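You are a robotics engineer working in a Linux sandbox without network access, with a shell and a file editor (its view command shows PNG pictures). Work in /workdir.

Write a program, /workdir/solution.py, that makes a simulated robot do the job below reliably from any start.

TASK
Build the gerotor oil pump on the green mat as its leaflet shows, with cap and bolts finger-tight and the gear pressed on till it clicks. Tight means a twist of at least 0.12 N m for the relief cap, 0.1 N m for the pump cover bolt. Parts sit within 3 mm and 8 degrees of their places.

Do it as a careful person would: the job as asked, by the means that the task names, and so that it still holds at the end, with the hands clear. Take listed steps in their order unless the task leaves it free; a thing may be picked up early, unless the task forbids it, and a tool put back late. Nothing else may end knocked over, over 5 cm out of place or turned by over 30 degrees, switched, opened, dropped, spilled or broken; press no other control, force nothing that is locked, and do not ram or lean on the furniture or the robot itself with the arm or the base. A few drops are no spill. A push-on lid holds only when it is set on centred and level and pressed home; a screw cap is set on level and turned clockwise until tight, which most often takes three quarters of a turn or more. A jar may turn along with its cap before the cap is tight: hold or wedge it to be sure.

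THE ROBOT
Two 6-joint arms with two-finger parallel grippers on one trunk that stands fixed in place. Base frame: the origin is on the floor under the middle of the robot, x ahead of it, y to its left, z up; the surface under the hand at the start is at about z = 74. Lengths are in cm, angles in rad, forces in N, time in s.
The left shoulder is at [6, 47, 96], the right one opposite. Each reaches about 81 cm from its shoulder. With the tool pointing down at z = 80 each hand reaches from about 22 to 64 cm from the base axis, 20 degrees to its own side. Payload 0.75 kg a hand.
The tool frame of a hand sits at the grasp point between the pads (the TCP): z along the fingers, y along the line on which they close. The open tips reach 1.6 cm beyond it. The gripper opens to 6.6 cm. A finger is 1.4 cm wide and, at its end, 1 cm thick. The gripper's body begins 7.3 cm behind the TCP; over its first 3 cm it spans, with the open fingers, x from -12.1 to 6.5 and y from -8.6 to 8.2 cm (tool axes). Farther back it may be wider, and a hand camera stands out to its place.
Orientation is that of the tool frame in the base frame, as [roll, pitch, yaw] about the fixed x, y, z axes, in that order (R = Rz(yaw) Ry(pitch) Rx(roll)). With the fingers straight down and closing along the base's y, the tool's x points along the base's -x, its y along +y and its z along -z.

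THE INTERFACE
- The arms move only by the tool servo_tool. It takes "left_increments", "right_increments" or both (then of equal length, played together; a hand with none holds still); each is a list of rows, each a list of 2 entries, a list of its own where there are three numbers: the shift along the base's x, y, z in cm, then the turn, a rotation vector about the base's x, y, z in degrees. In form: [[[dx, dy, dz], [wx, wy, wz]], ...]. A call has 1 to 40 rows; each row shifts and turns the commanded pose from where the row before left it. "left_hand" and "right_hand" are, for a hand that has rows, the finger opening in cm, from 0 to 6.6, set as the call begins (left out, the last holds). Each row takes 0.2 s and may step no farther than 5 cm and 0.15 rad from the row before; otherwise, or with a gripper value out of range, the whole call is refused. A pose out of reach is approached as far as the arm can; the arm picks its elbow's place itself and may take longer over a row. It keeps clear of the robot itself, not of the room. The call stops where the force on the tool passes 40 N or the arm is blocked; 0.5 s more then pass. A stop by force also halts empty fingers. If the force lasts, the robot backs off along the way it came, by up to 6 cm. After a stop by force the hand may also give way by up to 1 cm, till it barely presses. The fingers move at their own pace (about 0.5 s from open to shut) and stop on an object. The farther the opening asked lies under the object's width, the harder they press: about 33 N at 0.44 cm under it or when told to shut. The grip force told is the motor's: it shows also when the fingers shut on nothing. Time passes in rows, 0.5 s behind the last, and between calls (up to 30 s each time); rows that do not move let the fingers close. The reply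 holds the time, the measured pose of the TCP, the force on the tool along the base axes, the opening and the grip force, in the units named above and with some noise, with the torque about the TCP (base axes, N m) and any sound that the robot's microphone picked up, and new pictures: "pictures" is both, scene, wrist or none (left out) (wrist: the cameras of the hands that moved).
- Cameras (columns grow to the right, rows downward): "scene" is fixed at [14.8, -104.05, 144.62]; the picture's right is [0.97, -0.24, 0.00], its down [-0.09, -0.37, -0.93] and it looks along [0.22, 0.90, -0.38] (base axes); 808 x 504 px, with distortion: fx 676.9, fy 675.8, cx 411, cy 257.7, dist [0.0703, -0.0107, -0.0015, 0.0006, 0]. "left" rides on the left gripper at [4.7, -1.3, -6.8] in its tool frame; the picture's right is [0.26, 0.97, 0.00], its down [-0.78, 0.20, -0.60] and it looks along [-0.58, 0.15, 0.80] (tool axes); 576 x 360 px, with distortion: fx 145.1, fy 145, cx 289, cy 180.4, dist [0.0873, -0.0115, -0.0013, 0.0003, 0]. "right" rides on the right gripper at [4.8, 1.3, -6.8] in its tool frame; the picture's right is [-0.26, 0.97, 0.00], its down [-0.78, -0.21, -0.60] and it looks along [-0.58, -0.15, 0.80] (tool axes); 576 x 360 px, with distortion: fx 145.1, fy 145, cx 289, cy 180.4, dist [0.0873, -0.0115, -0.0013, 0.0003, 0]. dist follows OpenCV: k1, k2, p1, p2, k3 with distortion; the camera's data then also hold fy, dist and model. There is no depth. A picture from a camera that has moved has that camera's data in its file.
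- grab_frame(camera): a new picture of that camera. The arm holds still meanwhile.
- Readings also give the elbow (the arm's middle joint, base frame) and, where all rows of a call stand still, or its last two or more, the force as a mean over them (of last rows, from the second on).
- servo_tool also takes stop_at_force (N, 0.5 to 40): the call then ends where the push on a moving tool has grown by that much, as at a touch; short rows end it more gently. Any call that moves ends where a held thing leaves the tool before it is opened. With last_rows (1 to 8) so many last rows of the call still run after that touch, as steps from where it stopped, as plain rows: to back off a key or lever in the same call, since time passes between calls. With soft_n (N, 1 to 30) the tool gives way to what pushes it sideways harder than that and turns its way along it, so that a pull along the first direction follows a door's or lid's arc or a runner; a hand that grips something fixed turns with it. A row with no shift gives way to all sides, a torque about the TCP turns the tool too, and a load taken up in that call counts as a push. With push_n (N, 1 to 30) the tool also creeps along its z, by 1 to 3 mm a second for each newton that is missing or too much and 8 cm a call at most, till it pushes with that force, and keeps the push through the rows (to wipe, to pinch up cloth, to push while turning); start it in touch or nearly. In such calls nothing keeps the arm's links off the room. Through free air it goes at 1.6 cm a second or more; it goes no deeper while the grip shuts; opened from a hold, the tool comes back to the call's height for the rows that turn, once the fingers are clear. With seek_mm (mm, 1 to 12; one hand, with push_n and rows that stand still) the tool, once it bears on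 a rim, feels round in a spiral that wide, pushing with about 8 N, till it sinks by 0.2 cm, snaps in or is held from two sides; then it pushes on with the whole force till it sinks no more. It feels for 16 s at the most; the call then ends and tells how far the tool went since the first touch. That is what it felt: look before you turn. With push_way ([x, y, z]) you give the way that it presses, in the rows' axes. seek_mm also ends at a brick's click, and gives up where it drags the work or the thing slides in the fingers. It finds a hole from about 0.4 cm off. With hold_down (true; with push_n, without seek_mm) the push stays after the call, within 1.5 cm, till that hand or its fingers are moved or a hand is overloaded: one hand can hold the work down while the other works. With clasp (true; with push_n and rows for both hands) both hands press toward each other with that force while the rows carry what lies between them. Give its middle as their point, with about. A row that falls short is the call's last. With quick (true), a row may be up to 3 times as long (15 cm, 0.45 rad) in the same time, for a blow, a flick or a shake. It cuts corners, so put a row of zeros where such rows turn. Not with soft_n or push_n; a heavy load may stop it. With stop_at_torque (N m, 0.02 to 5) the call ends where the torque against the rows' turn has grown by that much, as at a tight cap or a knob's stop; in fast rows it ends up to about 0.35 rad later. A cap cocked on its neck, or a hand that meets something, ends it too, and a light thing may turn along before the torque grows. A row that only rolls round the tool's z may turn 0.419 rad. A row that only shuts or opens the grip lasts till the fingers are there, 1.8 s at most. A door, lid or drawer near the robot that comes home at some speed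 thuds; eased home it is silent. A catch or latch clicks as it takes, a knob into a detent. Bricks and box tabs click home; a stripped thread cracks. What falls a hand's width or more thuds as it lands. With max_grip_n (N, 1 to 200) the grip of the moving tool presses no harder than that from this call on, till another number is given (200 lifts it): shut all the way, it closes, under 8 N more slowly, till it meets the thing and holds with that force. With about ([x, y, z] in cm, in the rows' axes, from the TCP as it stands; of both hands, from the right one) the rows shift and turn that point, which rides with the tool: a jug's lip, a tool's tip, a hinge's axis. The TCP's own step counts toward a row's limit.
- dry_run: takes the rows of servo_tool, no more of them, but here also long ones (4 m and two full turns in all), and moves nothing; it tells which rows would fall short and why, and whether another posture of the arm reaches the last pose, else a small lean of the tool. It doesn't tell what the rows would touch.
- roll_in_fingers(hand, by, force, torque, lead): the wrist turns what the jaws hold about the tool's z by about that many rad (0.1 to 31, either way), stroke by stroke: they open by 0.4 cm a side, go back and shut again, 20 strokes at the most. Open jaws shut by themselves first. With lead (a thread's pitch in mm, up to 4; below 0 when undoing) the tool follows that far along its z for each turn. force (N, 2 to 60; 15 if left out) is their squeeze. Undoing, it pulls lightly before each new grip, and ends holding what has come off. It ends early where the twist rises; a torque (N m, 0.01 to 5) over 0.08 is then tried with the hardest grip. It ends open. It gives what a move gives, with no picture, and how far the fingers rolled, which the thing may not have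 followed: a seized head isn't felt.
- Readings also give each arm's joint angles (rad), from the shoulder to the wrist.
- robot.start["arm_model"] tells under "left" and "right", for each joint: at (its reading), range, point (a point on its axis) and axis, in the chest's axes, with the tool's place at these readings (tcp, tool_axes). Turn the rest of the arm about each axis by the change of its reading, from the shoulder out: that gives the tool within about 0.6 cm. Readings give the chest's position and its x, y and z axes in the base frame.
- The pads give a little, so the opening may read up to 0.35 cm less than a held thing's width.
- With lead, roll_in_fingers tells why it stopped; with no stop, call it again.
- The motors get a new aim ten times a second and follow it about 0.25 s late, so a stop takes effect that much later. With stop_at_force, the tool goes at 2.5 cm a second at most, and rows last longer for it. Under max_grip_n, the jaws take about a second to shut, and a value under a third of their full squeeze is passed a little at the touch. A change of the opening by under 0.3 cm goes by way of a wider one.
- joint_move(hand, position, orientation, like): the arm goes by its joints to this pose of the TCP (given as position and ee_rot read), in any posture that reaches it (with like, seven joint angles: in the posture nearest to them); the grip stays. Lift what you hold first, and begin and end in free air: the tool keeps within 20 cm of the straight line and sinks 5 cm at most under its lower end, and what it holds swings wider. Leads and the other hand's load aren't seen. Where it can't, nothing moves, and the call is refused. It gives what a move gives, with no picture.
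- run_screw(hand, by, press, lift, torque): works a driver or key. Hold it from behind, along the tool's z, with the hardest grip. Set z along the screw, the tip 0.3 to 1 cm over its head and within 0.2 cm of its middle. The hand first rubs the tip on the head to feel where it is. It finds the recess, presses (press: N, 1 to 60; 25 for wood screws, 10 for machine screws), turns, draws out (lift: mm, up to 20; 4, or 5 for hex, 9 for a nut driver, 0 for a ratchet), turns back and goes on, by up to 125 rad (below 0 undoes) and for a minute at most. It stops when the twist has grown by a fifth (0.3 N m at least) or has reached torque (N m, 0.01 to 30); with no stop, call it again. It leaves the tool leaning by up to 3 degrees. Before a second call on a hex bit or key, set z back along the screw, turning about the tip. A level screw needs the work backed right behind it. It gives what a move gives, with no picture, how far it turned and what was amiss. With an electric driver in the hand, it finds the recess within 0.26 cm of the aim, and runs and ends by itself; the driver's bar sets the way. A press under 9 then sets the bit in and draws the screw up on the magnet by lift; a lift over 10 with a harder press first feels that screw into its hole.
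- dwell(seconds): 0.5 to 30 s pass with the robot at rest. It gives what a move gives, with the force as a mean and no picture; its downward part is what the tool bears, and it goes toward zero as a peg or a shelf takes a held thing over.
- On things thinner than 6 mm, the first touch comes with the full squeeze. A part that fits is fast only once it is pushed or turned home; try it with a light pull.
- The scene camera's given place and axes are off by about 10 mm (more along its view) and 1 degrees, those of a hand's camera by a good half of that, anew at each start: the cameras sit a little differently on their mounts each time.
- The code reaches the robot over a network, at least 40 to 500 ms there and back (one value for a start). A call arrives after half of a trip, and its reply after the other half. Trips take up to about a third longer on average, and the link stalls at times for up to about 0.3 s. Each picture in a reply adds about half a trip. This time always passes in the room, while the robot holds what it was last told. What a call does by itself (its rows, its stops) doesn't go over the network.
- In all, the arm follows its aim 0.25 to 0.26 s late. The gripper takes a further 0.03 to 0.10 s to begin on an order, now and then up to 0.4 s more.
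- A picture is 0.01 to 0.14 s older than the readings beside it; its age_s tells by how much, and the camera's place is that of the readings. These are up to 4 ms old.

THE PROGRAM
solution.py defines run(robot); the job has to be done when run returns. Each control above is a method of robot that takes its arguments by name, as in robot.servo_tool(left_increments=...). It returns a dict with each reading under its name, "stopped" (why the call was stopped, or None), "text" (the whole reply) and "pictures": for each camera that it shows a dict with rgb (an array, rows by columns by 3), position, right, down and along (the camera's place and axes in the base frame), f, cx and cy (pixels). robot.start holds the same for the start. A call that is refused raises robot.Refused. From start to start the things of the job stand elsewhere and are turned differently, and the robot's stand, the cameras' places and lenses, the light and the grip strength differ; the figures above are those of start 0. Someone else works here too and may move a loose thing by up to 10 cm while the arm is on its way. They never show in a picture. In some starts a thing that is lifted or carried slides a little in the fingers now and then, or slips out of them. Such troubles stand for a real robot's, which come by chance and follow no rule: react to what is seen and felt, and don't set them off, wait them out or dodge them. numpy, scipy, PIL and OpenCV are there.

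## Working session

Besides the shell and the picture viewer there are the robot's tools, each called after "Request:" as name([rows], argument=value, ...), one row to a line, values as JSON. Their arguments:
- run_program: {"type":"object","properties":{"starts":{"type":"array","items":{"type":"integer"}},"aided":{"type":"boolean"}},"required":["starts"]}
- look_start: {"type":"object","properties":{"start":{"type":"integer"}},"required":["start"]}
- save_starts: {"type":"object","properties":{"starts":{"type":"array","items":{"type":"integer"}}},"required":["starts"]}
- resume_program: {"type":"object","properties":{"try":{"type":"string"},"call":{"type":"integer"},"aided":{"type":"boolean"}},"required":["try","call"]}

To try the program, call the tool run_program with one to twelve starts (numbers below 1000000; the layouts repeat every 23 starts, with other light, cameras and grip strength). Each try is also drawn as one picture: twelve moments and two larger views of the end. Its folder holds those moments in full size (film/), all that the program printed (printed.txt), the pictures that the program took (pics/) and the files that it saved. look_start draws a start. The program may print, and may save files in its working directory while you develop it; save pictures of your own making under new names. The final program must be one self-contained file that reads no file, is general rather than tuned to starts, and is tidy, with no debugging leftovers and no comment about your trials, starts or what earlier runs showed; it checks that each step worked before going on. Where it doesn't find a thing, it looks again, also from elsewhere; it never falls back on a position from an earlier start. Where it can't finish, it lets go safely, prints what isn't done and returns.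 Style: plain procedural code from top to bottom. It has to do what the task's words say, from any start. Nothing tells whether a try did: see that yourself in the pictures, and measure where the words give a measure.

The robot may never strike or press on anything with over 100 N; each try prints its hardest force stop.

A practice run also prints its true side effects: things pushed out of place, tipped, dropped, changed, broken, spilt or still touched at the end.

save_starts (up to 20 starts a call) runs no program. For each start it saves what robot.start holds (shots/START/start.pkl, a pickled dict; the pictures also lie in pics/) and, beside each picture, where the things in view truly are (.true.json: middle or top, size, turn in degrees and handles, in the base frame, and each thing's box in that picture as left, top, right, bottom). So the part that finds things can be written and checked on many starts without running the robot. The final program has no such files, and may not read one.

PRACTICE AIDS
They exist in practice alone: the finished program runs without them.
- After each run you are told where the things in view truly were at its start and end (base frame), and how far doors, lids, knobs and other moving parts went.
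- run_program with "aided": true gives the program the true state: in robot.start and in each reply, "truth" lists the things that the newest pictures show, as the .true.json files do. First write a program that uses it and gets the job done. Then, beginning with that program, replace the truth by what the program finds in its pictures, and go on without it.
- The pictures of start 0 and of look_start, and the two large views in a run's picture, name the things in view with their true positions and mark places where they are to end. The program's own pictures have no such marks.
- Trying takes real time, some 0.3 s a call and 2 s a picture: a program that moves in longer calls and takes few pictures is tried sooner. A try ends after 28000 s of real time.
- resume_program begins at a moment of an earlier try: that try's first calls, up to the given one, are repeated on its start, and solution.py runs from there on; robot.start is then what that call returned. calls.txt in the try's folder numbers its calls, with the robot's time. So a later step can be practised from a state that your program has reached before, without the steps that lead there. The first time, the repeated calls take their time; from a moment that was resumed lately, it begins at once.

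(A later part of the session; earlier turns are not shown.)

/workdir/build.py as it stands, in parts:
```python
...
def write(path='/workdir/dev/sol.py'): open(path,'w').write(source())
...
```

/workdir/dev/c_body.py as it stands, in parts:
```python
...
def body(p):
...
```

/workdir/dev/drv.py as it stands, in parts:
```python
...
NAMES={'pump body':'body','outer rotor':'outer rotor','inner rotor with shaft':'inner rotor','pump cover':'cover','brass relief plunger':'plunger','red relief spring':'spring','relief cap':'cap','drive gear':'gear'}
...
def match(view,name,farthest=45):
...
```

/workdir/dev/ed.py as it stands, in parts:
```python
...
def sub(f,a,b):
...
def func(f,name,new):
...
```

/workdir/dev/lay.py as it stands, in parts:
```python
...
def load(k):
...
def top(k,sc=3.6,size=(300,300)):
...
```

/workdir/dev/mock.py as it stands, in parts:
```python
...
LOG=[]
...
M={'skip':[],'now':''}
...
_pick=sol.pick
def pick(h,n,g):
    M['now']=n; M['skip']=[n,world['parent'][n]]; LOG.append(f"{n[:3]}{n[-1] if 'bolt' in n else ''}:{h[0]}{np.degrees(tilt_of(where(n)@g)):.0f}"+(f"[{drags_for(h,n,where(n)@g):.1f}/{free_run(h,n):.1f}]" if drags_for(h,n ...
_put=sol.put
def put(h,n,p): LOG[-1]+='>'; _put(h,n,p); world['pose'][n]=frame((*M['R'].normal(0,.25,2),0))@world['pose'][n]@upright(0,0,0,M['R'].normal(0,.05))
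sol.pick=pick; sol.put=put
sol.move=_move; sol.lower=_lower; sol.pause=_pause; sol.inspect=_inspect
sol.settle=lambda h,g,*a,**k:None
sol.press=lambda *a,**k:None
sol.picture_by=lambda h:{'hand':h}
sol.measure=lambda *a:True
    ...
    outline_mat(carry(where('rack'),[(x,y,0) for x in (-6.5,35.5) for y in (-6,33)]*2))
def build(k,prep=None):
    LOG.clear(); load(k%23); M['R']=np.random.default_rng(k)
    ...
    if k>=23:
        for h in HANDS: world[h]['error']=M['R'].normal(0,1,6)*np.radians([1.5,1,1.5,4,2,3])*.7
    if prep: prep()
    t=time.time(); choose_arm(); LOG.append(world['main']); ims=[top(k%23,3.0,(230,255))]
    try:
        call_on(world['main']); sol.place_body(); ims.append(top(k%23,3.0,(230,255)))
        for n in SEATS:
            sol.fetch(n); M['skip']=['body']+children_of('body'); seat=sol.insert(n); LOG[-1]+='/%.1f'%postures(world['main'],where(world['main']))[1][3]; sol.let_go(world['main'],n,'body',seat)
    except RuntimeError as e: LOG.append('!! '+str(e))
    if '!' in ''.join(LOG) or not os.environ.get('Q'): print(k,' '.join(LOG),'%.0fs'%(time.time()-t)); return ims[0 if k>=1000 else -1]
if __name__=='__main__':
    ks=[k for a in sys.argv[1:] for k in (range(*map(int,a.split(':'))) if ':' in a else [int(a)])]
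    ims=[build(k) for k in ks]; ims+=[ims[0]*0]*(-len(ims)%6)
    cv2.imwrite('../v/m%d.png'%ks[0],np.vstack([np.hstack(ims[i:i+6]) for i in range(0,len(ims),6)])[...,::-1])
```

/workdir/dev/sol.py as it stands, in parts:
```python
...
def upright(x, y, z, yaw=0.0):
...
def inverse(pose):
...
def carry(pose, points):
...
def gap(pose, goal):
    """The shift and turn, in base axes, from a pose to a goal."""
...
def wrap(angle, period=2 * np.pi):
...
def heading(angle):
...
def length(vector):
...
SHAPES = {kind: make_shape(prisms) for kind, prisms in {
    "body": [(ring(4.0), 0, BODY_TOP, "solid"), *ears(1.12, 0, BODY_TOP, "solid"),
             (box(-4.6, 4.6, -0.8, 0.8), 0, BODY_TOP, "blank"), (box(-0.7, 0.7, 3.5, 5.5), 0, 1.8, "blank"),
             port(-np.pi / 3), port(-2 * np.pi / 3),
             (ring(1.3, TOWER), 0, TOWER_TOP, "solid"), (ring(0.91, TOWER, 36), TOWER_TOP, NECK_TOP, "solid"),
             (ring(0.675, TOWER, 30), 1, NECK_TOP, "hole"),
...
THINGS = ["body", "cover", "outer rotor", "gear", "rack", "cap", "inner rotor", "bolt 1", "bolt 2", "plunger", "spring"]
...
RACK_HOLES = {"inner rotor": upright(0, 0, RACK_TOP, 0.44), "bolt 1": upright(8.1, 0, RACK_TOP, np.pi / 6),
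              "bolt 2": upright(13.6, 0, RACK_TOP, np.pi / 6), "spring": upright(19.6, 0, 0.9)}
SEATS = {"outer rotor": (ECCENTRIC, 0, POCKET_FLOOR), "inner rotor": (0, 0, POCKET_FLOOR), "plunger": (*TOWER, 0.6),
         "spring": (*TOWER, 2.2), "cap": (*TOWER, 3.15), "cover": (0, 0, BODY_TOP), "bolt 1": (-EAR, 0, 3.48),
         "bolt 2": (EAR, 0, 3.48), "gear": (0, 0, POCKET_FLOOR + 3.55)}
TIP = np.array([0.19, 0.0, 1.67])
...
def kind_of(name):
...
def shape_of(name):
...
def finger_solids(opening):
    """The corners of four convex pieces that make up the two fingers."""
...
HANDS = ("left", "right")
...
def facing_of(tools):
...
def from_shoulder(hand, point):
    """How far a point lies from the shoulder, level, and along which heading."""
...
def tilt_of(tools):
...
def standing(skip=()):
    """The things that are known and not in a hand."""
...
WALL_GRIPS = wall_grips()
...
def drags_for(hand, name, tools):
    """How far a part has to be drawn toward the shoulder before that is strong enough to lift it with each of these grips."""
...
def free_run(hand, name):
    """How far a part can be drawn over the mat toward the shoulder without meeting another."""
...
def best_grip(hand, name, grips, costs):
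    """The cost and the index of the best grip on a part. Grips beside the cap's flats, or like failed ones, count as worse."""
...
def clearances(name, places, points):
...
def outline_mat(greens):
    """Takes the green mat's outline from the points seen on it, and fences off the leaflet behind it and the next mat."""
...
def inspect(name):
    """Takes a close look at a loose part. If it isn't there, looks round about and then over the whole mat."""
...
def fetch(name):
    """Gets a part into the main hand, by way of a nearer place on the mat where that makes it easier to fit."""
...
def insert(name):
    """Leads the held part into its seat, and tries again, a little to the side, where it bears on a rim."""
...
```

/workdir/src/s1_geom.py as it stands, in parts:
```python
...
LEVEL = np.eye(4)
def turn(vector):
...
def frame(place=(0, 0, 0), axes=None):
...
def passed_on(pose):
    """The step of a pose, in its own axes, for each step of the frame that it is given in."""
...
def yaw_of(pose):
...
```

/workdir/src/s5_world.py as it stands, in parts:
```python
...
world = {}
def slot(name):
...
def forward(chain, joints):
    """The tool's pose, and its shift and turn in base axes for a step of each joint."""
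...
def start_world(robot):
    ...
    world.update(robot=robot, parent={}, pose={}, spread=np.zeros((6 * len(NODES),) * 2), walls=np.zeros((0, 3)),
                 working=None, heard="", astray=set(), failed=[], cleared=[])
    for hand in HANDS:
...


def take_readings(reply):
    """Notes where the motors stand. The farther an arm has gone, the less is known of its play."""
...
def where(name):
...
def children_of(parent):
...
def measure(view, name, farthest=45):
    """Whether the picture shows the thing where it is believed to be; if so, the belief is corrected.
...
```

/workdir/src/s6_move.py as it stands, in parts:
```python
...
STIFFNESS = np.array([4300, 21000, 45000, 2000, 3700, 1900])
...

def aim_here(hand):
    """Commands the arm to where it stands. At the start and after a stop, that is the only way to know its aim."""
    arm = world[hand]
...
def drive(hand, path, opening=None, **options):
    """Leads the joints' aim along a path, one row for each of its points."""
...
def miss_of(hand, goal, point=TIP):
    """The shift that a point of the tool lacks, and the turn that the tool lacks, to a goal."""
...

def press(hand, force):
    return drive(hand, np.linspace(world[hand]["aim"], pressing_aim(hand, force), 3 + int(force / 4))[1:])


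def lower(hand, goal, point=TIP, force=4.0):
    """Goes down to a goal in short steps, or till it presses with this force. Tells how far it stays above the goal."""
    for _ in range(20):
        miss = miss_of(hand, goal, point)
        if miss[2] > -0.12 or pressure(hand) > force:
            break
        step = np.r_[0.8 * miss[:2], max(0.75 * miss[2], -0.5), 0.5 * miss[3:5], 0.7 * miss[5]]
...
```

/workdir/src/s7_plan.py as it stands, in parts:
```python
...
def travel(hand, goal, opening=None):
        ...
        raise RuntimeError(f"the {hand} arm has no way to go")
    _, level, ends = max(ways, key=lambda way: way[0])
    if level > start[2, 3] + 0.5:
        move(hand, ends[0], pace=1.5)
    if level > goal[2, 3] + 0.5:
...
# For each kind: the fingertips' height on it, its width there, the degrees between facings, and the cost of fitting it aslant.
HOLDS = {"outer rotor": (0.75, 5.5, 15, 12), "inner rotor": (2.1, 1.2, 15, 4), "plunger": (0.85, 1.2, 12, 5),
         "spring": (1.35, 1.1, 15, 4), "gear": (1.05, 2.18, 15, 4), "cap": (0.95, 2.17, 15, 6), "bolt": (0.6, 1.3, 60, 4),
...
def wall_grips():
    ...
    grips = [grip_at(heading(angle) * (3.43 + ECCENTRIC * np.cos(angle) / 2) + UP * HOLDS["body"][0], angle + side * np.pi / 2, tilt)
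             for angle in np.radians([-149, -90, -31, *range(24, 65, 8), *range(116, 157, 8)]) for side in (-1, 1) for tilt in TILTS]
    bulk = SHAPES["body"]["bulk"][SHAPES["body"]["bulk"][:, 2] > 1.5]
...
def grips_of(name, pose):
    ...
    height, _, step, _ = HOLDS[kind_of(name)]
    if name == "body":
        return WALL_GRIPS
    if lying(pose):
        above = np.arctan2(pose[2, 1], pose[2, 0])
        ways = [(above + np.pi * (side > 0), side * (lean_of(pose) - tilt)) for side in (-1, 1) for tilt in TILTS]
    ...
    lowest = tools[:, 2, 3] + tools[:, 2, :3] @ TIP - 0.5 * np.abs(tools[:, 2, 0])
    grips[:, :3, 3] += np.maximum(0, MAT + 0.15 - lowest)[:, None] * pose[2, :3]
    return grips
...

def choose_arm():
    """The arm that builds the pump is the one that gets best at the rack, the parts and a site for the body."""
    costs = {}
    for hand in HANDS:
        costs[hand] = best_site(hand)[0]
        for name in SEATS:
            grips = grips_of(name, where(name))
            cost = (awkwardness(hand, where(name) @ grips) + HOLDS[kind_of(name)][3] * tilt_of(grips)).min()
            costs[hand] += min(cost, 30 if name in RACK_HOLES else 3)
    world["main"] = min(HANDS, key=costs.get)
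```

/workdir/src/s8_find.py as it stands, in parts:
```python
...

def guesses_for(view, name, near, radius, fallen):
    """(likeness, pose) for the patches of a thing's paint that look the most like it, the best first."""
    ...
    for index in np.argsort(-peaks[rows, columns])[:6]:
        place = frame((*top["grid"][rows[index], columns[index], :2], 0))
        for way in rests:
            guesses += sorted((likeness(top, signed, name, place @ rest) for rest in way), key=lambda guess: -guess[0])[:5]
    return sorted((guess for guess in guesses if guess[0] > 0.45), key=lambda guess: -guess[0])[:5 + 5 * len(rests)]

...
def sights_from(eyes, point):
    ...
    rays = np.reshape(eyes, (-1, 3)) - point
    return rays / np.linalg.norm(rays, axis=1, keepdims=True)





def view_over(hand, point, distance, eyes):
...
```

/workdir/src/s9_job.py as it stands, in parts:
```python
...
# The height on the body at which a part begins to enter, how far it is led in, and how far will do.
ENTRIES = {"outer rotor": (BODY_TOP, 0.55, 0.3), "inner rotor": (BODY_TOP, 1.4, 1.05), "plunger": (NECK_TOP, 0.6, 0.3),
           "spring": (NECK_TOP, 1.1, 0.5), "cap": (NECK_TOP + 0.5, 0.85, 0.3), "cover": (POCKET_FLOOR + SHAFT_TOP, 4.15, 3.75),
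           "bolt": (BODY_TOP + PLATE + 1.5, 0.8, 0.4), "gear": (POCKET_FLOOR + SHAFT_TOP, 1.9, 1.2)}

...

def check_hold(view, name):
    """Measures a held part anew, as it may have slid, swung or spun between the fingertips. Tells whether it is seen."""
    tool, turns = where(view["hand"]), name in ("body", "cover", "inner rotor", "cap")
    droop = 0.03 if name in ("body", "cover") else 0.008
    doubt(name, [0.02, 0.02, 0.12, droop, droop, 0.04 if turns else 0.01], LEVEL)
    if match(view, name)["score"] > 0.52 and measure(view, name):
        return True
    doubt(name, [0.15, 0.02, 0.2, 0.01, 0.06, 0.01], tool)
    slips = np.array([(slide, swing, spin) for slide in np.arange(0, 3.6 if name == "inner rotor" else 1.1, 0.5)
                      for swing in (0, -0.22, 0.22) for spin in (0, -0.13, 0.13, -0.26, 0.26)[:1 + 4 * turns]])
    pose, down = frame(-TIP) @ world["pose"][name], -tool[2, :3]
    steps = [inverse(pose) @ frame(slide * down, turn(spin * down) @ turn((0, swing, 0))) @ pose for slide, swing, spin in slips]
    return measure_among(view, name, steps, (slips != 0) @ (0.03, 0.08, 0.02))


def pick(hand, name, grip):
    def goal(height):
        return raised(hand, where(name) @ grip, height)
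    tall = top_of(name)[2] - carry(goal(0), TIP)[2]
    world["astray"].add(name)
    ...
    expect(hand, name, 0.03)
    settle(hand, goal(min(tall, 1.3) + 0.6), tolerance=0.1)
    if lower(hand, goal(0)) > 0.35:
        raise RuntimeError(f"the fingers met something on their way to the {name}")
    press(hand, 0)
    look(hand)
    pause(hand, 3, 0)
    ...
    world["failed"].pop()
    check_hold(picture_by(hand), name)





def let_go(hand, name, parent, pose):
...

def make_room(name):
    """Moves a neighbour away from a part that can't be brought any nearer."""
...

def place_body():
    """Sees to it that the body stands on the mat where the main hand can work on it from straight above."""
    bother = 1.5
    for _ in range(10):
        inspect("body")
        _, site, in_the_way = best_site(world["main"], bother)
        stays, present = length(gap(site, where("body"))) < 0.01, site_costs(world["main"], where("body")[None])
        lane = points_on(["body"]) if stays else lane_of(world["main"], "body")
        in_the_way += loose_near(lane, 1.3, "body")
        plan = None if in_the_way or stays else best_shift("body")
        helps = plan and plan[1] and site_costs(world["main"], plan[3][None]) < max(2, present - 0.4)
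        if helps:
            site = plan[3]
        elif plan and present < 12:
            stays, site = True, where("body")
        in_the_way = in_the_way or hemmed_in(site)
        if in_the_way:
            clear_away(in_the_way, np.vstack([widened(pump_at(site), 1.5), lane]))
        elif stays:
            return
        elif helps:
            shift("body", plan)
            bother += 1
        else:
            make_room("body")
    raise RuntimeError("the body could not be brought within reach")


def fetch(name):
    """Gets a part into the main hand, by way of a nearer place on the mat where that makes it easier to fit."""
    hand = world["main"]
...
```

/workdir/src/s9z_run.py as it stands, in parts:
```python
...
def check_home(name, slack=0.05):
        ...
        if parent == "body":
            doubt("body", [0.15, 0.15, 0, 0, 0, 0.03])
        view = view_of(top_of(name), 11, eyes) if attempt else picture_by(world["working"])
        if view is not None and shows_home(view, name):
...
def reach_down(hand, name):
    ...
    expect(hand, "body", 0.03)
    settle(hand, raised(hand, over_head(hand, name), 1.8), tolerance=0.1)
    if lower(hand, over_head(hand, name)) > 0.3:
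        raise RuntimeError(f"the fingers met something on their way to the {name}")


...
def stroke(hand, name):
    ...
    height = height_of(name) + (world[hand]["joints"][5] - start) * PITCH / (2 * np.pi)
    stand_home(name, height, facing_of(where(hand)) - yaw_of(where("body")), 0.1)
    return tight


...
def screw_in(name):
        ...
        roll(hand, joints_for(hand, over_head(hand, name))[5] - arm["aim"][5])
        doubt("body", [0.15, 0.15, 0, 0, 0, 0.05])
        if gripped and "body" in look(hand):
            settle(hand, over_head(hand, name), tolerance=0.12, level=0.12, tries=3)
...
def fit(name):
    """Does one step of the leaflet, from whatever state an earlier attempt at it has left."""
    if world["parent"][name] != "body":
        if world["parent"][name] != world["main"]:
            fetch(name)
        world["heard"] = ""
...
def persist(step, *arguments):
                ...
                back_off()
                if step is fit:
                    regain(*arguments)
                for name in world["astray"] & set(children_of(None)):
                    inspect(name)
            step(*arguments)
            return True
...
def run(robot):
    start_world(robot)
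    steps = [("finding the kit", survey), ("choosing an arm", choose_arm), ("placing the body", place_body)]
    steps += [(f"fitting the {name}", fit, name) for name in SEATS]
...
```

```bash
cd /workdir/dev; export OMP_NUM_THREADS=1; cat > t_wall.py <<'EOF'
from drv import *
import re,glob
bulk = SHAPES["body"]["bulk"][SHAPES["body"]["bulk"][:, 2] > 1.5]
def room(grip,op):
    return [(carry(inverse(grip), bulk) @ P[:, :3].T + P[:, 3]).max(1).min() for P in [ConvexHull(s).equations for s in finger_solids(op)]]
for d in sorted(glob.glob('/workdir/runs/024_start*')):
    L=open(d+'/out.txt').read().split('\n')
    for i,l in enumerate(L):
        m=re.match(r'# pick \w+ body \[(.*?)\]t(\d+)',l)
        if m:
            p=np.array(m[1].split(),float); t=int(m[2])
            k=np.argmin(np.linalg.norm(WALL_GRIPS[:,:3,3]-p,axis=1)+np.abs(np.degrees(tilt_of(WALL_GRIPS))-t)); g=WALL_GRIPS[k]; tip=carry(g,TIP)
            low=[x for x in L[i:i+6] if 'lowered' in x]; w=[x.split(' w ')[1] for x in L[i:i+14] if 'in hand body [' in x][:1]
            print(d[-3:],'ang %4.0f facing %4.0f tilt %2d'%(np.degrees(np.arctan2(tip[1],tip[0])),np.degrees(wrap(facing_of(g)-np.arctan2(tip[1],tip[0]))),t),'room',np.array(room(g,2.5)),low[0].strip() if low else '',w)
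print(len(WALL_GRIPS))
EOF
python3 t_wall.py
```

```text
212 ang -149 facing   90 tilt  0 room [0.57 1.99 0.43 1.99] lowered -0.06 miss [0.05 0.01] p 0.0 ['1.32']
300 ang  -90 facing  -90 tilt  0 room [0.43 1.99 0.81 1.99] lowered 0.06 miss [-0.05  0.05] p 0.0 ['1.17']
324 ang  -91 facing  -89 tilt 14 room [0.44 1.48 0.79 1.56] lowered 0.05 miss [-0.05  0.01] p 0.9 ['1.17']
349 ang  132 facing  -90 tilt  0 room [0.4  1.74 0.59 1.52] lowered -0.03 miss [0.18 0.  ] p 0.0 ['1.31']
376 ang  126 facing   88 tilt 27 room [0.2  0.09 0.4  1.06] lowered -0.16 miss [ 0.21 -0.13] p 0.0 ['1.35']
400 ang   24 facing  -90 tilt  0 room [0.57 1.99 0.12 1.99] lowered 1.20 miss [-0.07 -0.09] p 6.6 []
400 ang  -31 facing  -90 tilt  0 room [0.51 1.99 0.71 1.99] lowered 0.11 miss [-0.04 -0.15] p 0.5 ['0.94']
425 ang   38 facing  -88 tilt 27 room [0.37 1.05 0.81 1.04] lowered -0.15 miss [0.18 0.1 ] p -0.4 ['0.96']
451 ang -149 facing   90 tilt  0 room [0.57 1.99 0.43 1.99] lowered -0.18 miss [ 0.02 -0.05] p 0.3 ['1.32']
477 ang   21 facing  -87 tilt 33 room [0.32 0.85 0.32 1.31] lowered 0.71 miss [-0.29  0.  ] p 5.7 []
477 ang  159 facing   87 tilt 33 room [0.26 1.26 0.25 0.85] lowered 0.53 miss [-0.13 -0.06] p 4.6 []
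477 ang   21 facing  -87 tilt 33 room [0.32 0.85 0.32 1.31] lowered 0.67 miss [-0.19 -0.17] p 4.6 []
477 ang  159 facing   87 tilt 33 room [0.26 1.26 0.25 0.85] lowered 0.62 miss [-0.22 -0.03] p 5.4 []
477 ang  -34 facing  -87 tilt 40 room [0.37 0.64 0.13 0.64] lowered 0.03 miss [ 0.17 -0.15] p 0.2 ['0.75']
501 ang  -31 facing   90 tilt  0 room [0.58 1.99 0.54 1.99] lowered -0.08 miss [0.07 0.06] p 0.0 ['0.88']
526 ang   45 facing  -87 tilt 40 room [ 0.21  0.65  0.34 -0.01] lowered 0.10 miss [-0.    0.01] p 1.1 ['1.02']
207
```

```bash
cd /workdir/dev; cat jumps.py; cat ed.py; grep -c . ../runs/02[234]*/printed.txt | head -3; grep -h "slipped\|lost at" ../runs/02[0-4]*/out.txt | cut -c1-120
```

```text
import sys,pickle,glob,numpy as np
sys.path.insert(0,'/workdir/dev')
from sol import *
from drv import NAMES
for f in sorted(sum([glob.glob(f'/workdir/runs/{r}_start*/snap.pkl') for r in sys.argv[1:]],[])):
    try: S=pickle.load(open(f,'rb'))
    except Exception: continue
    last={}; held={}
    for s in S:
        for n,p in s['world']['parent'].items():
            if p in HANDS and n in THINGS: held[n]=s['call']
        for t in s.get('truth') or []:
            n=NAMES.get(t['name'])
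            if not n: continue
            c=np.array(t['centre'])
            if n in last and length(c-last[n][1])>1.0 and held.get(n,-1)<last[n][0]-1 and s['world']['parent'].get(n)!='body':
                print(f.split('/')[-2],n,'calls',last[n][0],s['call'],last[n][1],'->',c,'yaw',last[n][2],t['yaw'],'tilt',t['tilt'])
            last[n]=(s['call'],c,t['yaw'])
import re
def sub(f,a,b):
    f='/workdir/src/'+f; s=open(f).read(); assert s.count(a)==1,(f,a[:50],s.count(a)); open(f,'w').write(s.replace(a,b))
def func(f,name,new):
    f='/workdir/src/'+f; s=open(f).read(); i=s.index('def '+name+'('); j=re.search(r'\n\n\n(?=\S)|\Z',s[i:]).start()+i
    new=new.strip('\n')
    open(f,'w').write(s[:i]+new+s[j:]+('\n' if j==len(s) else '') if new else s[:i]+s[j:].lstrip('\n'))
../runs/022_start107/printed.txt:0
../runs/022_start122/printed.txt:0
../runs/022_start141/printed.txt:0
   lost at [32.64 24.92 75.99] rack
Trouble: the inner rotor slipped out of the fingers @190
Trouble: the body slipped out of the fingers @184
    lost at [45.7  15.28 80.72] body [47.96 17.85] t 416.8
Trouble: the outer rotor slipped out of the fingers @189
    lost at [ 52.08 -12.39  76.17] body [ 54.06 -29.68] t 323.3
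```

```bash
cd /workdir/dev; export OMP_NUM_THREADS=1; cat > jumps.py <<'EOF'
import sys,pickle,glob,numpy as np
sys.path.insert(0,'/workdir/dev')
from sol import *
from drv import NAMES
for d in sorted(sum([glob.glob(f'/workdir/runs/{r}_start*') for r in sys.argv[1:]],[])):
    last={}; held={}
    for f in sorted(glob.glob(d+'/snap*.pkl')):
      for s in pickle.load(open(f,'rb')):
        for n,p in s['world']['parent'].items():
            if p in HANDS and n in THINGS: held[n]=s['call']
        for t in s.get('truth') or []:
            n=NAMES.get(t['name'])
            if not n: continue
            c=np.array(t['centre'])
            if n in last and length(c-last[n][1])>2.0 and held.get(n,-1)<last[n][0]-1 and s['world']['parent'].get(n)!='body':
                print(d.split('/')[-1],n,'calls',last[n][0],s['call'],last[n][1],'->',c,'yaw',last[n][2],t['yaw'],'tilt',t['tilt'])
            last[n]=(s['call'],c,t['yaw'])
EOF
python3 jumps.py 022 023 024 | cut -c1-150; ls ../runs/02[0-4]*/snap*.pkl | cut -d/ -f3 | uniq | tr '\n' ' '; df -h /workdir | tail -1; du -sh ../runs
```

```text
023_start141 body calls 655 724 [ 44.4 -12.2  76. ] -> [ 42.7 -17.   76. ] yaw 95.0 37.0 tilt 0
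023_start141 gear calls 655 724 [ 42.7 -21.7  74.9] -> [ 40.9 -24.2  74.9] yaw 121.0 138.0 tilt 0
023_start157 body calls 698 767 [45.7 13.3 76. ] -> [45.8 10.9 76. ] yaw 117.0 79.0 tilt 0
023_start269 cap calls 294 298 [ 28.5 -14.4  74.9] -> [ 32.8 -21.1  74.9] yaw 91.0 94.0 tilt 0
024_start300 outer rotor calls 73 76 [49.4  1.6 74.7] -> [48.7  8.6 74.7] yaw 7.0 3.0 tilt 0
024_start324 outer rotor calls 85 88 [50.7  9.5 74.7] -> [45.4  3.  74.7] yaw -153.0 -144.0 tilt 0
020_start26 020_start42 020_start7 021_start6 023_start141 023_start157 023_start171 023_start269 024_start212 024_start288 024_start300 024_start324 024_start349 024_start376 024_start400 024_start425 024_start451 024_start477 024_start501 024_start526 /dev/vda        252G  4.9G   77G   6% /
3.4G	../runs
```

```bash
cd /workdir; cp -r src old/src_024; sed -n 1,30p src/s1_geom.py; grep -n "bulk" src/s2_shape.py; grep -n -A6 "def passed_on" src/s1_geom.py; sed -n '/^def search_pose/,/^def /p' src/s4_fit.py
```

```text
import cv2
import numpy as np
from scipy.spatial import ConvexHull, cKDTree
from scipy.spatial.transform import Rotation

# ---------------------------------------------------------------- rigid motions (cm, rad)

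UP = np.array([0.0, 0.0, 1.0])
LEVEL = np.eye(4)


def turn(vector):
    return Rotation.from_rotvec(np.asarray(vector, float)).as_matrix()


def turn_vector(matrix):
    return Rotation.from_matrix(matrix[:3, :3]).as_rotvec()


def frame(place=(0, 0, 0), axes=None):
    pose = np.eye(4)
    pose[:3, 3] = place
    if axes is not None:
        pose[:3, :3] = axes[:3, :3]
    return pose


def upright(x, y, z, yaw=0.0):
    return frame((x, y, z), turn(UP * yaw))

72:    shape["bulk"] = grid[filled(shape, grid)]
55:def passed_on(pose):
56-    """The step of a pose, in its own axes, for each step of the frame that it is given in."""
57-    back = pose[:3, :3].T
58-    return np.block([[back, back @ np.cross(np.eye(3), pose[:3, 3]).T], [np.zeros((3, 3)), back]])
59-
60-
61-def yaw_of(pose):
def search_pose(view, prior, edges, spread, farthest):
    """The best fit of a thing that is expected at a pose in the camera, give or take a covariance."""
    stiffness = np.linalg.inv(spread)
    seen = outline_in(view, prior, edges)
    if seen["weight"].sum() < 3:
        return {"pose": prior, "score": 0.0, "count": 0.0, "strain": 0.0, "reach": 0}
    axes = np.repeat(np.eye(2), len(seen["points"]), axis=0)
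    rates = edge_rates(view, prior, np.vstack([seen["points"]] * 2), axes)
    weighted = rates * np.tile(seen["weight"], 2)[:, None] / seen["weight"].sum()
    reach = int(np.clip(3 * np.sqrt(((rates @ spread) * weighted).sum() / 2), 2, farthest))
    fits = []
    for shift in best_shifts(view, seen, reach, 1 + (reach > 3) + 2 * (reach > 12)):
        step = np.linalg.solve(weighted.T @ rates + stiffness / 5, weighted.T @ (axes @ shift))
        fits.append(fit_pose(view, prior @ nudge(step), edges, stiffness, prior))
    return dict(max(fits, key=lambda fit: fit["score"] - 0.004 * fit["strain"]), reach=reach)


def find_mount(pictures, told, opening):
```

```bash
cd /workdir/dev; sed -n 62,74p ../src/s2_shape.py; python3 - <<'EOF'
from ed import *
# --- filter: turning about a pivot
func('s5_world.py','doubt','''
def doubt(name, spread, axes=None, pivot=(0, 0, 0)):
    """The node may have shifted, and turned about one of its points, by so much: in its own axes or in a pose's."""
    turned = np.eye(6) if axes is None else np.kron(np.eye(2), where(name)[:3, :3].T @ axes[:3, :3])
    steps = passed_on(inverse(frame(pivot))) @ turned * spread
    world["spread"][slot(name), slot(name)] += steps @ steps.T
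''')
# --- keeping the command in step
func('s6_move.py','aim_here','''
def restate(hand, aim):
    """Commands an aim outright. Rows only tell changes, and the robot's own sum of them drifts."""
    arm, pose = world[hand], forward(world[hand]["chain"], aim)[0]
    arm["aim"], angles = aim, Rotation.from_matrix(pose[:3, :3]).as_euler("xyz")
    with suppress(world["robot"].Refused):
        take_readings(world["robot"].joint_move(hand=hand, position=pose[:3, 3].tolist(), orientation=angles.tolist(),
                                                like=list(arm["angles"])))
''')
sub('s1_geom.py','import cv2\n','from contextlib import suppress\n\nimport cv2\n')
sub('s6_move.py','            aim_here(hand)\n','            restate(hand, arm["joints"])\n')
sub('s8_find.py','        aim_here(hand)\n','        restate(hand, world[hand]["joints"])\n')
sub('s7_plan.py','''    _, level, ends = max(ways, key=lambda way: way[0])
''','''    _, level, ends = max(ways, key=lambda way: way[0])
    restate(hand, arm["aim"])
''')
func('s6_move.py','press','''
def press(hand, force):
    """Presses down with about this force. A reading far beyond it shows that the arm sags more than was thought."""
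    for _ in range(2):
        reply = drive(hand, np.linspace(world[hand]["aim"], pressing_aim(hand, force), 3 + int(force / 4))[1:])
        surplus = reply[hand + "_force"][2] - force - 7
        if not force or surplus < 4:
            break
        world[hand]["sag"] = world[hand]["sag"] + surplus * rates_at(hand)[2] / STIFFNESS
''')
# --- picking
sub('s9_job.py','''def check_hold(view, name):''','''def descend(hand, name, goal, hover):
    """Lowers the open fingers round a part. They come down anew if the arm has sunk or strayed from the goal."""
    for _ in range(3):
        settle(hand, raised(hand, goal, hover), tolerance=0.1)
        if lower(hand, goal) > 0.35:
            raise RuntimeError(f"the fingers met something on their way to the {name}")
        press(hand, 0)
        miss = miss_of(hand, goal)
        if abs(miss[2]) < 0.23 and length(miss[:2]) < 0.25:
            break


def check_hold(view, name):''')
func('s9_job.py','check_hold','''
def check_hold(view, name):
    """Measures a held part anew, as it may have slid, swung or spun between the fingertips. Tells whether it is seen.
    On a small part a swing or a shift along the line of sight can't be made out, so it is taken only to slide."""
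    tool, large = where(view["hand"]), paint_of(name) == GREY
    turns, droop = name in ("body", "cover", "inner rotor", "cap"), 0.03 if name in ("body", "cover") else 0.006
    tips = carry(inverse(world["pose"][name]), TIP)
    doubt(name, [0.02, 0.02, 0.12 if large else 0.07, droop, droop, 0.04 if turns else 0.01], LEVEL, tips)
    if match(view, name)["score"] > 0.52 and measure(view, name):
        return True
    if large:
        doubt(name, [0.15, 0.02, 0.2, 2 * droop, 0.06, 0.01], tool, tips)
    slides = np.arange(0, 3.6 if name == "inner rotor" else 1.1, 0.5 if large else 0.25)
    slips = np.array([(slide, swing, spin) for slide in slides for swing in (0, -0.22, 0.22)[:1 + 2 * large]
                      for spin in (0, -0.13, 0.13, -0.26, 0.26)[:1 + 4 * turns]])
    pose, down = frame(-TIP) @ world["pose"][name], -tool[2, :3]
    steps = [inverse(pose) @ frame(slide * down, turn(spin * down) @ turn((0, swing, 0))) @ pose for slide, swing, spin in slips]
    return measure_among(view, name, steps, (slips != 0) @ (0.03 if large else 0.1, 0.08, 0.02))
''')
sub('s9_job.py','''    settle(hand, goal(min(tall, 1.3) + 0.6), tolerance=0.1)
    if lower(hand, goal(0)) > 0.35:
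        raise RuntimeError(f"the fingers met something on their way to the {name}")
    press(hand, 0)
''','''    descend(hand, name, goal(0), min(tall, 1.3) + 0.6)
''')
sub('s9_job.py','''    check_hold(picture_by(hand), name)




''','''    check_hold(picture_by(hand), name)

''')
sub('s9z_run.py','''    settle(hand, raised(hand, over_head(hand, name), 1.8), tolerance=0.1)
    if lower(hand, over_head(hand, name)) > 0.3:
        raise RuntimeError(f"the fingers met something on their way to the {name}")
''','''    descend(hand, name, over_head(hand, name), 1.8)
''')
sub('s9_job.py','''ENTRIES = {"outer rotor": (BODY_TOP, 0.55, 0.3), "inner rotor": (BODY_TOP, 1.4, 1.05), "plunger": (NECK_TOP, 0.6, 0.3),
           "spring": (NECK_TOP, 1.1, 0.5), "cap": (NECK_TOP + 0.5, 0.85, 0.3), "cover": (POCKET_FLOOR + SHAFT_TOP, 4.15, 3.75),
           "bolt": (BODY_TOP + PLATE + 1.5, 0.8, 0.4), "gear": (POCKET_FLOOR + SHAFT_TOP, 1.9, 1.2)}''',
'''ENTRIES = {"outer rotor": (BODY_TOP, 0.55, 0.3), "inner rotor": (BODY_TOP, 1.4, 1.05), "plunger": (NECK_TOP, 0.6, 0.33),
           "spring": (NECK_TOP, 1.1, 0.7), "cap": (NECK_TOP + 0.5, 0.85, 0.66), "bolt": (BODY_TOP + PLATE + 1.5, 0.8, 0.48),
           "cover": (POCKET_FLOOR + SHAFT_TOP, 4.15, 3.75), "gear": (POCKET_FLOOR + SHAFT_TOP, 1.9, 1.2)}''')
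sub('s7_plan.py','"outer rotor": (0.75, 5.5','"outer rotor": (0.8, 5.5')
sub('s7_plan.py','*range(24, 65, 8), *range(116, 157, 8)','*range(34, 67, 8), *range(114, 147, 8)')
# --- the body may turn along with a screw
sub('s9z_run.py','''    stand_home(name, height, facing_of(where(hand)) - yaw_of(where("body")), 0.1)
    return tight''','''    stand_home(name, height, facing_of(where(hand)) - yaw_of(where("body")), 0.1)
    doubt("body", [0.1, 0.1, 0, 0, 0, 0.12 if reply["stopped"] or tight else 0.04], pivot=SEATS[name])
    return tight''')
sub('s9z_run.py','''        doubt("body", [0.15, 0.15, 0, 0, 0, 0.05])
        if gripped''','''        doubt("body", [0.1, 0.1, 0, 0, 0, 0.03])
        if gripped''')
sub('s9z_run.py','''            doubt("body", [0.15, 0.15, 0, 0, 0, 0.03])
        view = view_of''','''            doubt("body", np.multiply([0.15, 0.15, 0, 0, 0, 0.03], 1 + attempt))
        view = view_of''')
# --- strays on top of the pump
sub('s8_find.py','''def guesses_for(view, name, near, radius, fallen):''','''def perches(top, point):
    """The points on top of the pump where a part could rest that is seen at this point of a view from above."""
    pump = np.vstack([carry(where(name), shape_of(name)["bulk"]) for name in ["body"] + children_of("body")])
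    found = []
    for level in MAT + np.array([BODY_TOP, BODY_TOP + PLATE, NECK_TOP]):
        spot = top["eye"] + (point - top["eye"]) * (top["eye"][2] - level - 0.7) / (top["eye"][2] - point[2])
        if abs(pump[np.linalg.norm(pump[:, :2] - spot[:2], axis=1) < 0.8, 2].max(initial=MAT) - level) < 0.45:
            found.append((*spot[:2], level - MAT))
    return found


def guesses_for(view, name, near, radius, fallen):''')
sub('s8_find.py','''        place = frame((*top["grid"][rows[index], columns[index], :2], 0))
        for way in rests:
            guesses += sorted((likeness(top, signed, name, place @ rest) for rest in way), key=lambda guess: -guess[0])[:5]
''','''        point = top["grid"][rows[index], columns[index]]
        for place in map(frame, [(*point[:2], 0)] + (perches(top, point) if fallen and paint_of(name) != GREY else [])):
            for way in rests:
                guesses += sorted((likeness(top, signed, name, place @ rest) for rest in way), key=lambda guess: -guess[0])[:5]
''')
sub('s8_find.py','''    return rays / np.linalg.norm(rays, axis=1, keepdims=True)




''','''    return rays / np.linalg.norm(rays, axis=1, keepdims=True)

''')
sub('s7_plan.py','''    grips[:, :3, 3] += np.maximum(0, MAT + 0.15 - lowest)[:, None] * pose[2, :3]''',
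'''    floor = carry(pose, shape_of(name)["edges"][:, :3])[:, 2].min()
    grips[:, :3, 3] += np.maximum(0, max(MAT + 0.15, floor + 0.3 * (floor > MAT + 2)) - lowest)[:, None] * pose[2, :3]''')
# --- the spring under the cap
sub('s9z_run.py','''    """Does one step of the leaflet, from whatever state an earlier attempt at it has left."""
''','''    """Does one step of the leaflet, from whatever state an earlier attempt at it has left."""
    if name == "cap" and world["parent"]["spring"] != "body":
        fit("spring")
''')
sub('s9z_run.py','''                if step is fit:
                    regain(*arguments)
''','''                if step is fit:
                    regain(*arguments)
                if arguments == ("cap",) and world["parent"]["cap"] != "body":
                    regain("spring")
''')
EOF
grep -n "aim_here" ../src/*.py *.py | head
```

```text
        shape["walls"].append((outline, outward, foot, top, number))
        for level, height in enumerate((foot, top)):
            points = middle + UP * height
            count = sum(filled(shape, points + 0.06 * (a * outward + b * UP)).astype(int)
                        for a in (-1, 1) for b in (-1, 1))
            label = np.full(len(points), 3 * number + level)
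            edges.append(np.c_[points, along, label, np.where(count == 1, 1.0, 0.25)][count % 2 == 1])
    shape["edges"] = np.vstack(edges)
    grid = np.meshgrid(*(np.arange(a + 0.05, b, 0.16) for a, b in shape["bounds"].T))
    grid = np.stack(grid, -1).reshape(-1, 3)
    shape["bulk"] = grid[filled(shape, grid)]
    return shape

sol.py:696:def aim_here(hand):
sol.py:728:            aim_here(hand)
sol.py:1512:        aim_here(hand)
```

```bash
cd /workdir/dev; export OMP_NUM_THREADS=1 OPENBLAS_NUM_THREADS=1; python3 - <<'EOF'
from ed import *
sub('s7_plan.py','''    if name == "body":
        return site_costs(hand, places)
''','''    if name == "body":
        costs, grips = site_costs(hand, places), WALL_GRIPS[tilt_of(WALL_GRIPS) > 0.5]
        return costs + (costs > 12) * np.minimum(np.min([awkwardness(hand, places @ grip) for grip in grips], axis=0), 5)
''')
func('s7_plan.py','choose_arm','''
def choose_arm():
    """The arm that builds the pump is the one that gets best at the rack, the parts and a site for the body."""
    costs = {}
    for hand in HANDS:
        costs[hand] = best_site(hand)[0] + 6 * world["balked"].count(hand)
        costs[hand] += 6 * np.isinf(awkwardness(hand, where("body") @ WALL_GRIPS)).all()
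        for name in SEATS:
            grips = grips_of(name, where(name))
            cost = (awkwardness(hand, where(name) @ grips) + HOLDS[kind_of(name)][3] * tilt_of(grips)).min()
            costs[hand] += min(cost, 30 if name in RACK_HOLES else 3)
    world["main"] = min(HANDS, key=costs.get)
''')
sub('s5_world.py','failed=[], cleared=[])','failed=[], cleared=[], balked=[])')
func('s9_job.py','make_room','''
def make_room(name, keep_clear=np.zeros((0, 3))):
    """Moves a neighbour away from a part that can't be brought any nearer."""
    lane = lane_of(min(HANDS, key=lambda hand: from_shoulder(hand, where(name)[:3, 3])[0]), name, 10)
    clear_away(loose_near(lane, 8, name), np.vstack([widened(lane[::4], 3), keep_clear]))
''')
func('s9_job.py','place_body','''
def place_body():
    """Sees to it that the body stands on the mat where the main hand can work on it from straight above."""
    choose_arm()
    bother = 1.5
    for _ in range(9):
        inspect("body")
        _, site, in_the_way = best_site(world["main"], bother)
        stays, present = length(gap(site, where("body"))) < 0.01, place_costs("body", where("body")[None])
        lane = points_on(["body"]) if stays else lane_of(world["main"], "body")
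        in_the_way += loose_near(lane, 1.3, "body")
        plan = None if in_the_way or stays else best_shift("body")
        helps = plan and plan[1] and place_costs("body", plan[3][None]) < max(2, present - 0.4)
        if helps:
            site = plan[3]
        elif plan and present < 12:
            stays, site = True, where("body")
        in_the_way = in_the_way or hemmed_in(site)
        if in_the_way:
            clear_away(in_the_way, np.vstack([widened(pump_at(site), 1.5), lane]))
        elif stays:
            return
        elif helps:
            shift("body", plan)
            bother += 1
        else:
            make_room("body", widened(pump_at(site), 1.5))
    world["balked"].append(world["main"])
    raise RuntimeError("the body could not be brought within reach")
''')
sub('s9z_run.py','("choosing an arm", choose_arm), ','')
EOF
python3 ../build.py; python3 lint.py | tail -5; sed -i 's/^sol.check_hold=.*/&\nsol.restate=lambda *a:None; sol.descend=lambda h,n,g,x:_lower(h,g)/' mock.py
sed -i "s/t=time.time(); choose_arm(); LOG.append(world\['main'\]);/t=time.time(); choose_arm(); LOG.append(world['main']);/" mock.py
(python3 mock.py 0:12 > /tmp/m1.txt &  python3 mock.py 12:23 > /tmp/m2.txt; wait); cat /tmp/m1.txt /tmp/m2.txt | sed 's#/-\?0\.[01]##g; s/ [a-z0-9]*:[lr]0\b / /g' | cut -c1-170
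```

```text
undefined x in top
undefined y in top
undefined z in top
unused set()
lines 2171 long [296, 1025, 1026, 1027, 1029, 1242, 1569]
0 left gea:l21> bod:l40[6.4/6.5]> out:r46[2.2/12.5]> out:l7 plu:r14> spr:l7 cap:r14> cov:l21/0.2 bol2:l0 gea:l21 5s
1 right bod:r0[2.2/8.5]> out:r21[0.1/9.5]> inn:r7 spr:r0 cov:l46[1.3/12.5]> bol1:r0 gea:r0 3s
2 left bod:l14[1.5/1.5]> inn:l0 plu:l21> spr:l0 cap:l7 cov:l21/0.4 bol2:l0 gea:r7> 3s
3 right bod:r0[4.4/12.5]> out:l7> inn:r14 plu:l14> spr:r0 cov:l27> cov:r7 bol2:r0 4s
4 right bod:r0> out:r14[0.3/2.5]> inn:r7 spr:r0 cap:r21> cov:l27> bol1:r0 gea:r0 4s
5 right out:l27> inn:r40/0.7 plu:r14/-0.2 cap:r14> cov:l33> cov:r7 bol1:r14/0.3 gea:r0 4s
6 left bod:l0> inn:l0 spr:l0 cap:r0> cov:l0 bol2:l0 gea:r0> 3s
7 left out:l0> bod:l21[5.2/6.5]> inn:l0 spr:l0 cov:l0 bol2:l0 gea:l14 3s
8 left cov:l14> bod:l27[4.8/4.5]> inn:l0 plu:r0> spr:l0 cov:l14/0.2 bol2:l0 4s
9 right bod:r0[1.4/10.5]> out:r40[2.5/4.5]> inn:r0 spr:r0 cap:r27> cov:r0 bol2:r0 3s
10 right gea:r14> cap:r0> bod:r33[5.4/5.5]> inn:r33/0.5 spr:r0 cov:l21> cov:r40[0.9/0.5]> bol1:r7/-0.2 gea:r14 5s
11 right gea:r0> bod:r21[6.4/9.0]> out:r7 inn:r7 spr:r0 cov:l33[1.3/12.5]> cov:r7 bol2:r0 3s
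12 right inn:r0 plu:r27> spr:r0 cov:r33> bol1:r0 gea:r14 3s
13 right bod:r0> out:r21> inn:r0 spr:r0 cov:r21> bol1:r0 gea:r0 3s
14 left bod:l0[1.5/8.5]> inn:l0 plu:l14 spr:r7> cap:r27> cov:l0 bol2:l0 gea:l21 4s
15 left out:l0> bod:l21[4.2/6.5]> inn:l0 plu:r21> spr:l21> cap:l21> cov:l0 bol2:l0 gea:l14 5s
16 right cap:r0> bod:r0[0.5/12.5]> out:l0> inn:r27[0.2]/0.5 spr:r0 cov:l40[0.9/12.5]> cov:r7 bol1:r7 gea:r0 4s
17 right bod:r27[7.1/12.5]> out:l0> out:r21[0.0/3.0]> inn:r7 plu:r7 cap:r0 cov:r33[0.9/2.0]/0.8 bol2:r0 gea:r7 4s
18 left bod:l0[2.8/4.0]> inn:l0 plu:l14> spr:l0 cap:r0> cov:l27/-0.6 bol2:l0 4s
19 left out:l0> bod:r27> inn:l0 plu:r0> spr:l0 cov:l27 bol2:l0 gea:r40[0.4/12.5]> 4s
20 left out:l0> bod:r27> inn:l0 plu:l14> spr:l0 cov:l27> bol1:l0 gea:l0 4s
21 left out:l21> plu:l0> bod:l33[5.8/5.5]> out:l21 plu:l0 spr:l7 cap:r14> cov:l21/0.4 bol2:l0 gea:r21> gea:l7 5s
22 right gea:r7> bod:r40[2.2/2.0]> bod:r0> out:l7> out:r7 inn:r40/0.8 spr:r0 cov:l46> cov:r14/0.2 bol1:r14 gea:r0 4s
```

```bash
cd /workdir/dev; export OMP_NUM_THREADS=1 OPENBLAS_NUM_THREADS=1; tail -3 drv.py | cut -c1-200; python3 - <<'EOF'
from drv import *
import glob
for d in sorted(glob.glob('/workdir/runs/024_start*')):
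    w=pickle.load(open(d+'/snap00.pkl','rb'))[12]['world']; P,h=w['mat']; c=carry(inverse(w['pose']['rack'])@P,[(*-h,0),(*h,0)])
    print(d[-3:],c[:,0],c[:,1],end=' | ')
EOF
```

```text
    import glob
    S=pickle.load(open(glob.glob(f'/workdir/runs/*{run}/snap.pkl')[-1],'rb')); s=[s for s in S if s['call']<=call][-1]
    world.clear(); world.update(s['after'],robot=robot); D['calls']=call; sol.take_readings(robot.start); D['last']=robot.start
212 [-7.09 36.45] [-6.06 32.89] | 288 [-7.47 36.1 ] [-6.06 33.36] | 300 [-7.16 36.88] [-6.08 33.38] | 324 [-7.13 36.37] [-6.09 33.41] | 349 [-7.07 36.37] [-5.93 34.14] | 376 [-7.12 36.39] [-4.81 33.18] | 400 [-7.3  36.65] [-5.97 33.6 ] | 425 [-7.15 36.88] [-6.08 33.39] | 451 [-7.37 36.63] [-6.3 33.2] | 477 [-7.37 36.61] [-6.06 33.47] | 501 [-7.29 36.6 ] [-6.05 34.07] | 526 [-6.94 36.56] [-6.37 33.13] | 
```

```bash
cd /workdir/dev; export OMP_NUM_THREADS=1 OPENBLAS_NUM_THREADS=1; grep -n outline_mat drv.py | cut -c1-160; python3 - <<'EOF'
s=open('mock.py').read()
s=s.replace('''    if prep: prep()
''','''    R=M['R']
    if k>=23: outline_mat(carry(where('rack'),[(x,y,0) for x in (-7.2+R.normal(0,.15),36.1+R.normal(0,.25)) for y in (-6+R.normal(0,.3),33+R.normal(0,.3))]*2))
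    M['mover']=R.integers(1,5) if os.environ.get('MOVE') else -1
    if prep: prep()
''')
s=s.replace('''def pick(h,n,g):
''','''def pick(h,n,g):
    M['mover']-=world['parent'][n] is None
    if M['mover']==0:
        M['mover']=-1; P,half=world['mat']
        for _ in range(200):
            Q=frame(M['R'].uniform(6,10)*heading(M['R'].uniform(0,7)))@where(n)@upright(0,0,0,M['R'].normal(0,.1))
            if clearances(n,Q[None],points_on(standing([n])))[0]>1.2 and (np.abs(carry(inverse(P),Q[:3,3])[:2])<half-3).all() and min(from_shoulder(x,Q[:3,3])[0] for x in HANDS)<72.5:
                world['pose'][n]=Q; LOG.append('MOVED '+n); raise RuntimeError('moved')
''')
s=s.replace('''def build(k,prep=None):''','''def again(f,*a):
    for i in range(4):
        try: return f(*a)
        except RuntimeError as e:
            if i==3 or children_of(world['main']): raise
            if str(e)!='moved': LOG.append('?'+str(e)[-22:])
def build(k,prep=None):''')
s=s.replace("sol.place_body(); ims","again(sol.place_body); ims").replace("sol.fetch(n); M","again(sol.fetch,n); M").replace("if '!' in ''.join(LOG) or not","if '!' in ''.join(LOG) or '?' in ''.join(LOG) or not")
s=s.replace("ims=[build(k) for k in ks]; ims+=","ims=[i for i in [build(k) for k in ks] if i is not None][:24]; ims+=")
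open('mock.py','w').write(s)
EOF
(Q=1 MOVE=1 timeout 560 python3 mock.py 23:115 > /tmp/m1.txt 2>&1 &  Q=1 MOVE=1 timeout 560 python3 mock.py 115:207 > /tmp/m2.txt 2>&1; wait); cat /tmp/m1.txt /tmp/m2.txt | sed 's#/-\?0\.[01]##g; s/ [a-z0-9]*:[lr]0\b / /g' | awk '{print $1%23": "$0}' | cut -c1-260
```

```text
91:    outline_mat(carry(where('rack'),[(x,y,0) for x in (-6.5,35.5) for y in (-6,33)]*2))
10: 102 right gea:r14> cap:r0> MOVED body ?is no way to make room ?is no way to make room !! there is no way to make room 5s
14: 129 left MOVED body ?is no way to make room ?is no way to make room !! there is no way to make room 5s
0: 138 left gea:l21> bod:l40[6.4/6.5]> MOVED outer rotor out:r27> out:l7 plu:r14> spr:l7 cap:r14> cov:l21 bol2:l0 gea:l27 !room 0.05 gear at [48. 15. 83.] 6s
```

```bash
cd /workdir/dev; export OMP_NUM_THREADS=1 OPENBLAS_NUM_THREADS=1; cat > t_why2.py <<'EOF'
from mock import *
ims=[]
for k in map(int,sys.argv[1:]):
    build(k); ims.append(top(k,5.0,(380,425)))
    for h in HANDS:
        g=where('body')@WALL_GRIPS; ok=np.isfinite(awkwardness(h,g))
        print(h,'dist %.1f'%from_shoulder(h,where('body')[:3,3])[0],'grips',ok.sum(),'drag',drags_for(h,'body',g)[ok].min(initial=99).round(1),'run',free_run(h,'body'),'best',best_grip(h,'body',WALL_GRIPS,0)[0])
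cv2.imwrite('../v/a.png',np.hstack(ims)[...,::-1])
EOF
Q=1 MOVE=1 python3 t_why2.py 102 129 | cut -c1-150
```

```text
102 right gea:r14> cap:r0> MOVED body ?is no way to make room ?is no way to make room !! there is no way to make room 5s
left dist 82.5 grips 0 drag 99.0 run 6.5 best inf
right dist 66.6 grips 20 drag 3.1 run 3.0 best 3.1354974730816934
129 left MOVED body ?is no way to make room ?is no way to make room !! there is no way to make room 5s
left dist 63.9 grips 35 drag -0.9 run 0.0 best 2.663978733507306
right dist 78.5 grips 0 drag 99.0 run 1.0 best inf
```

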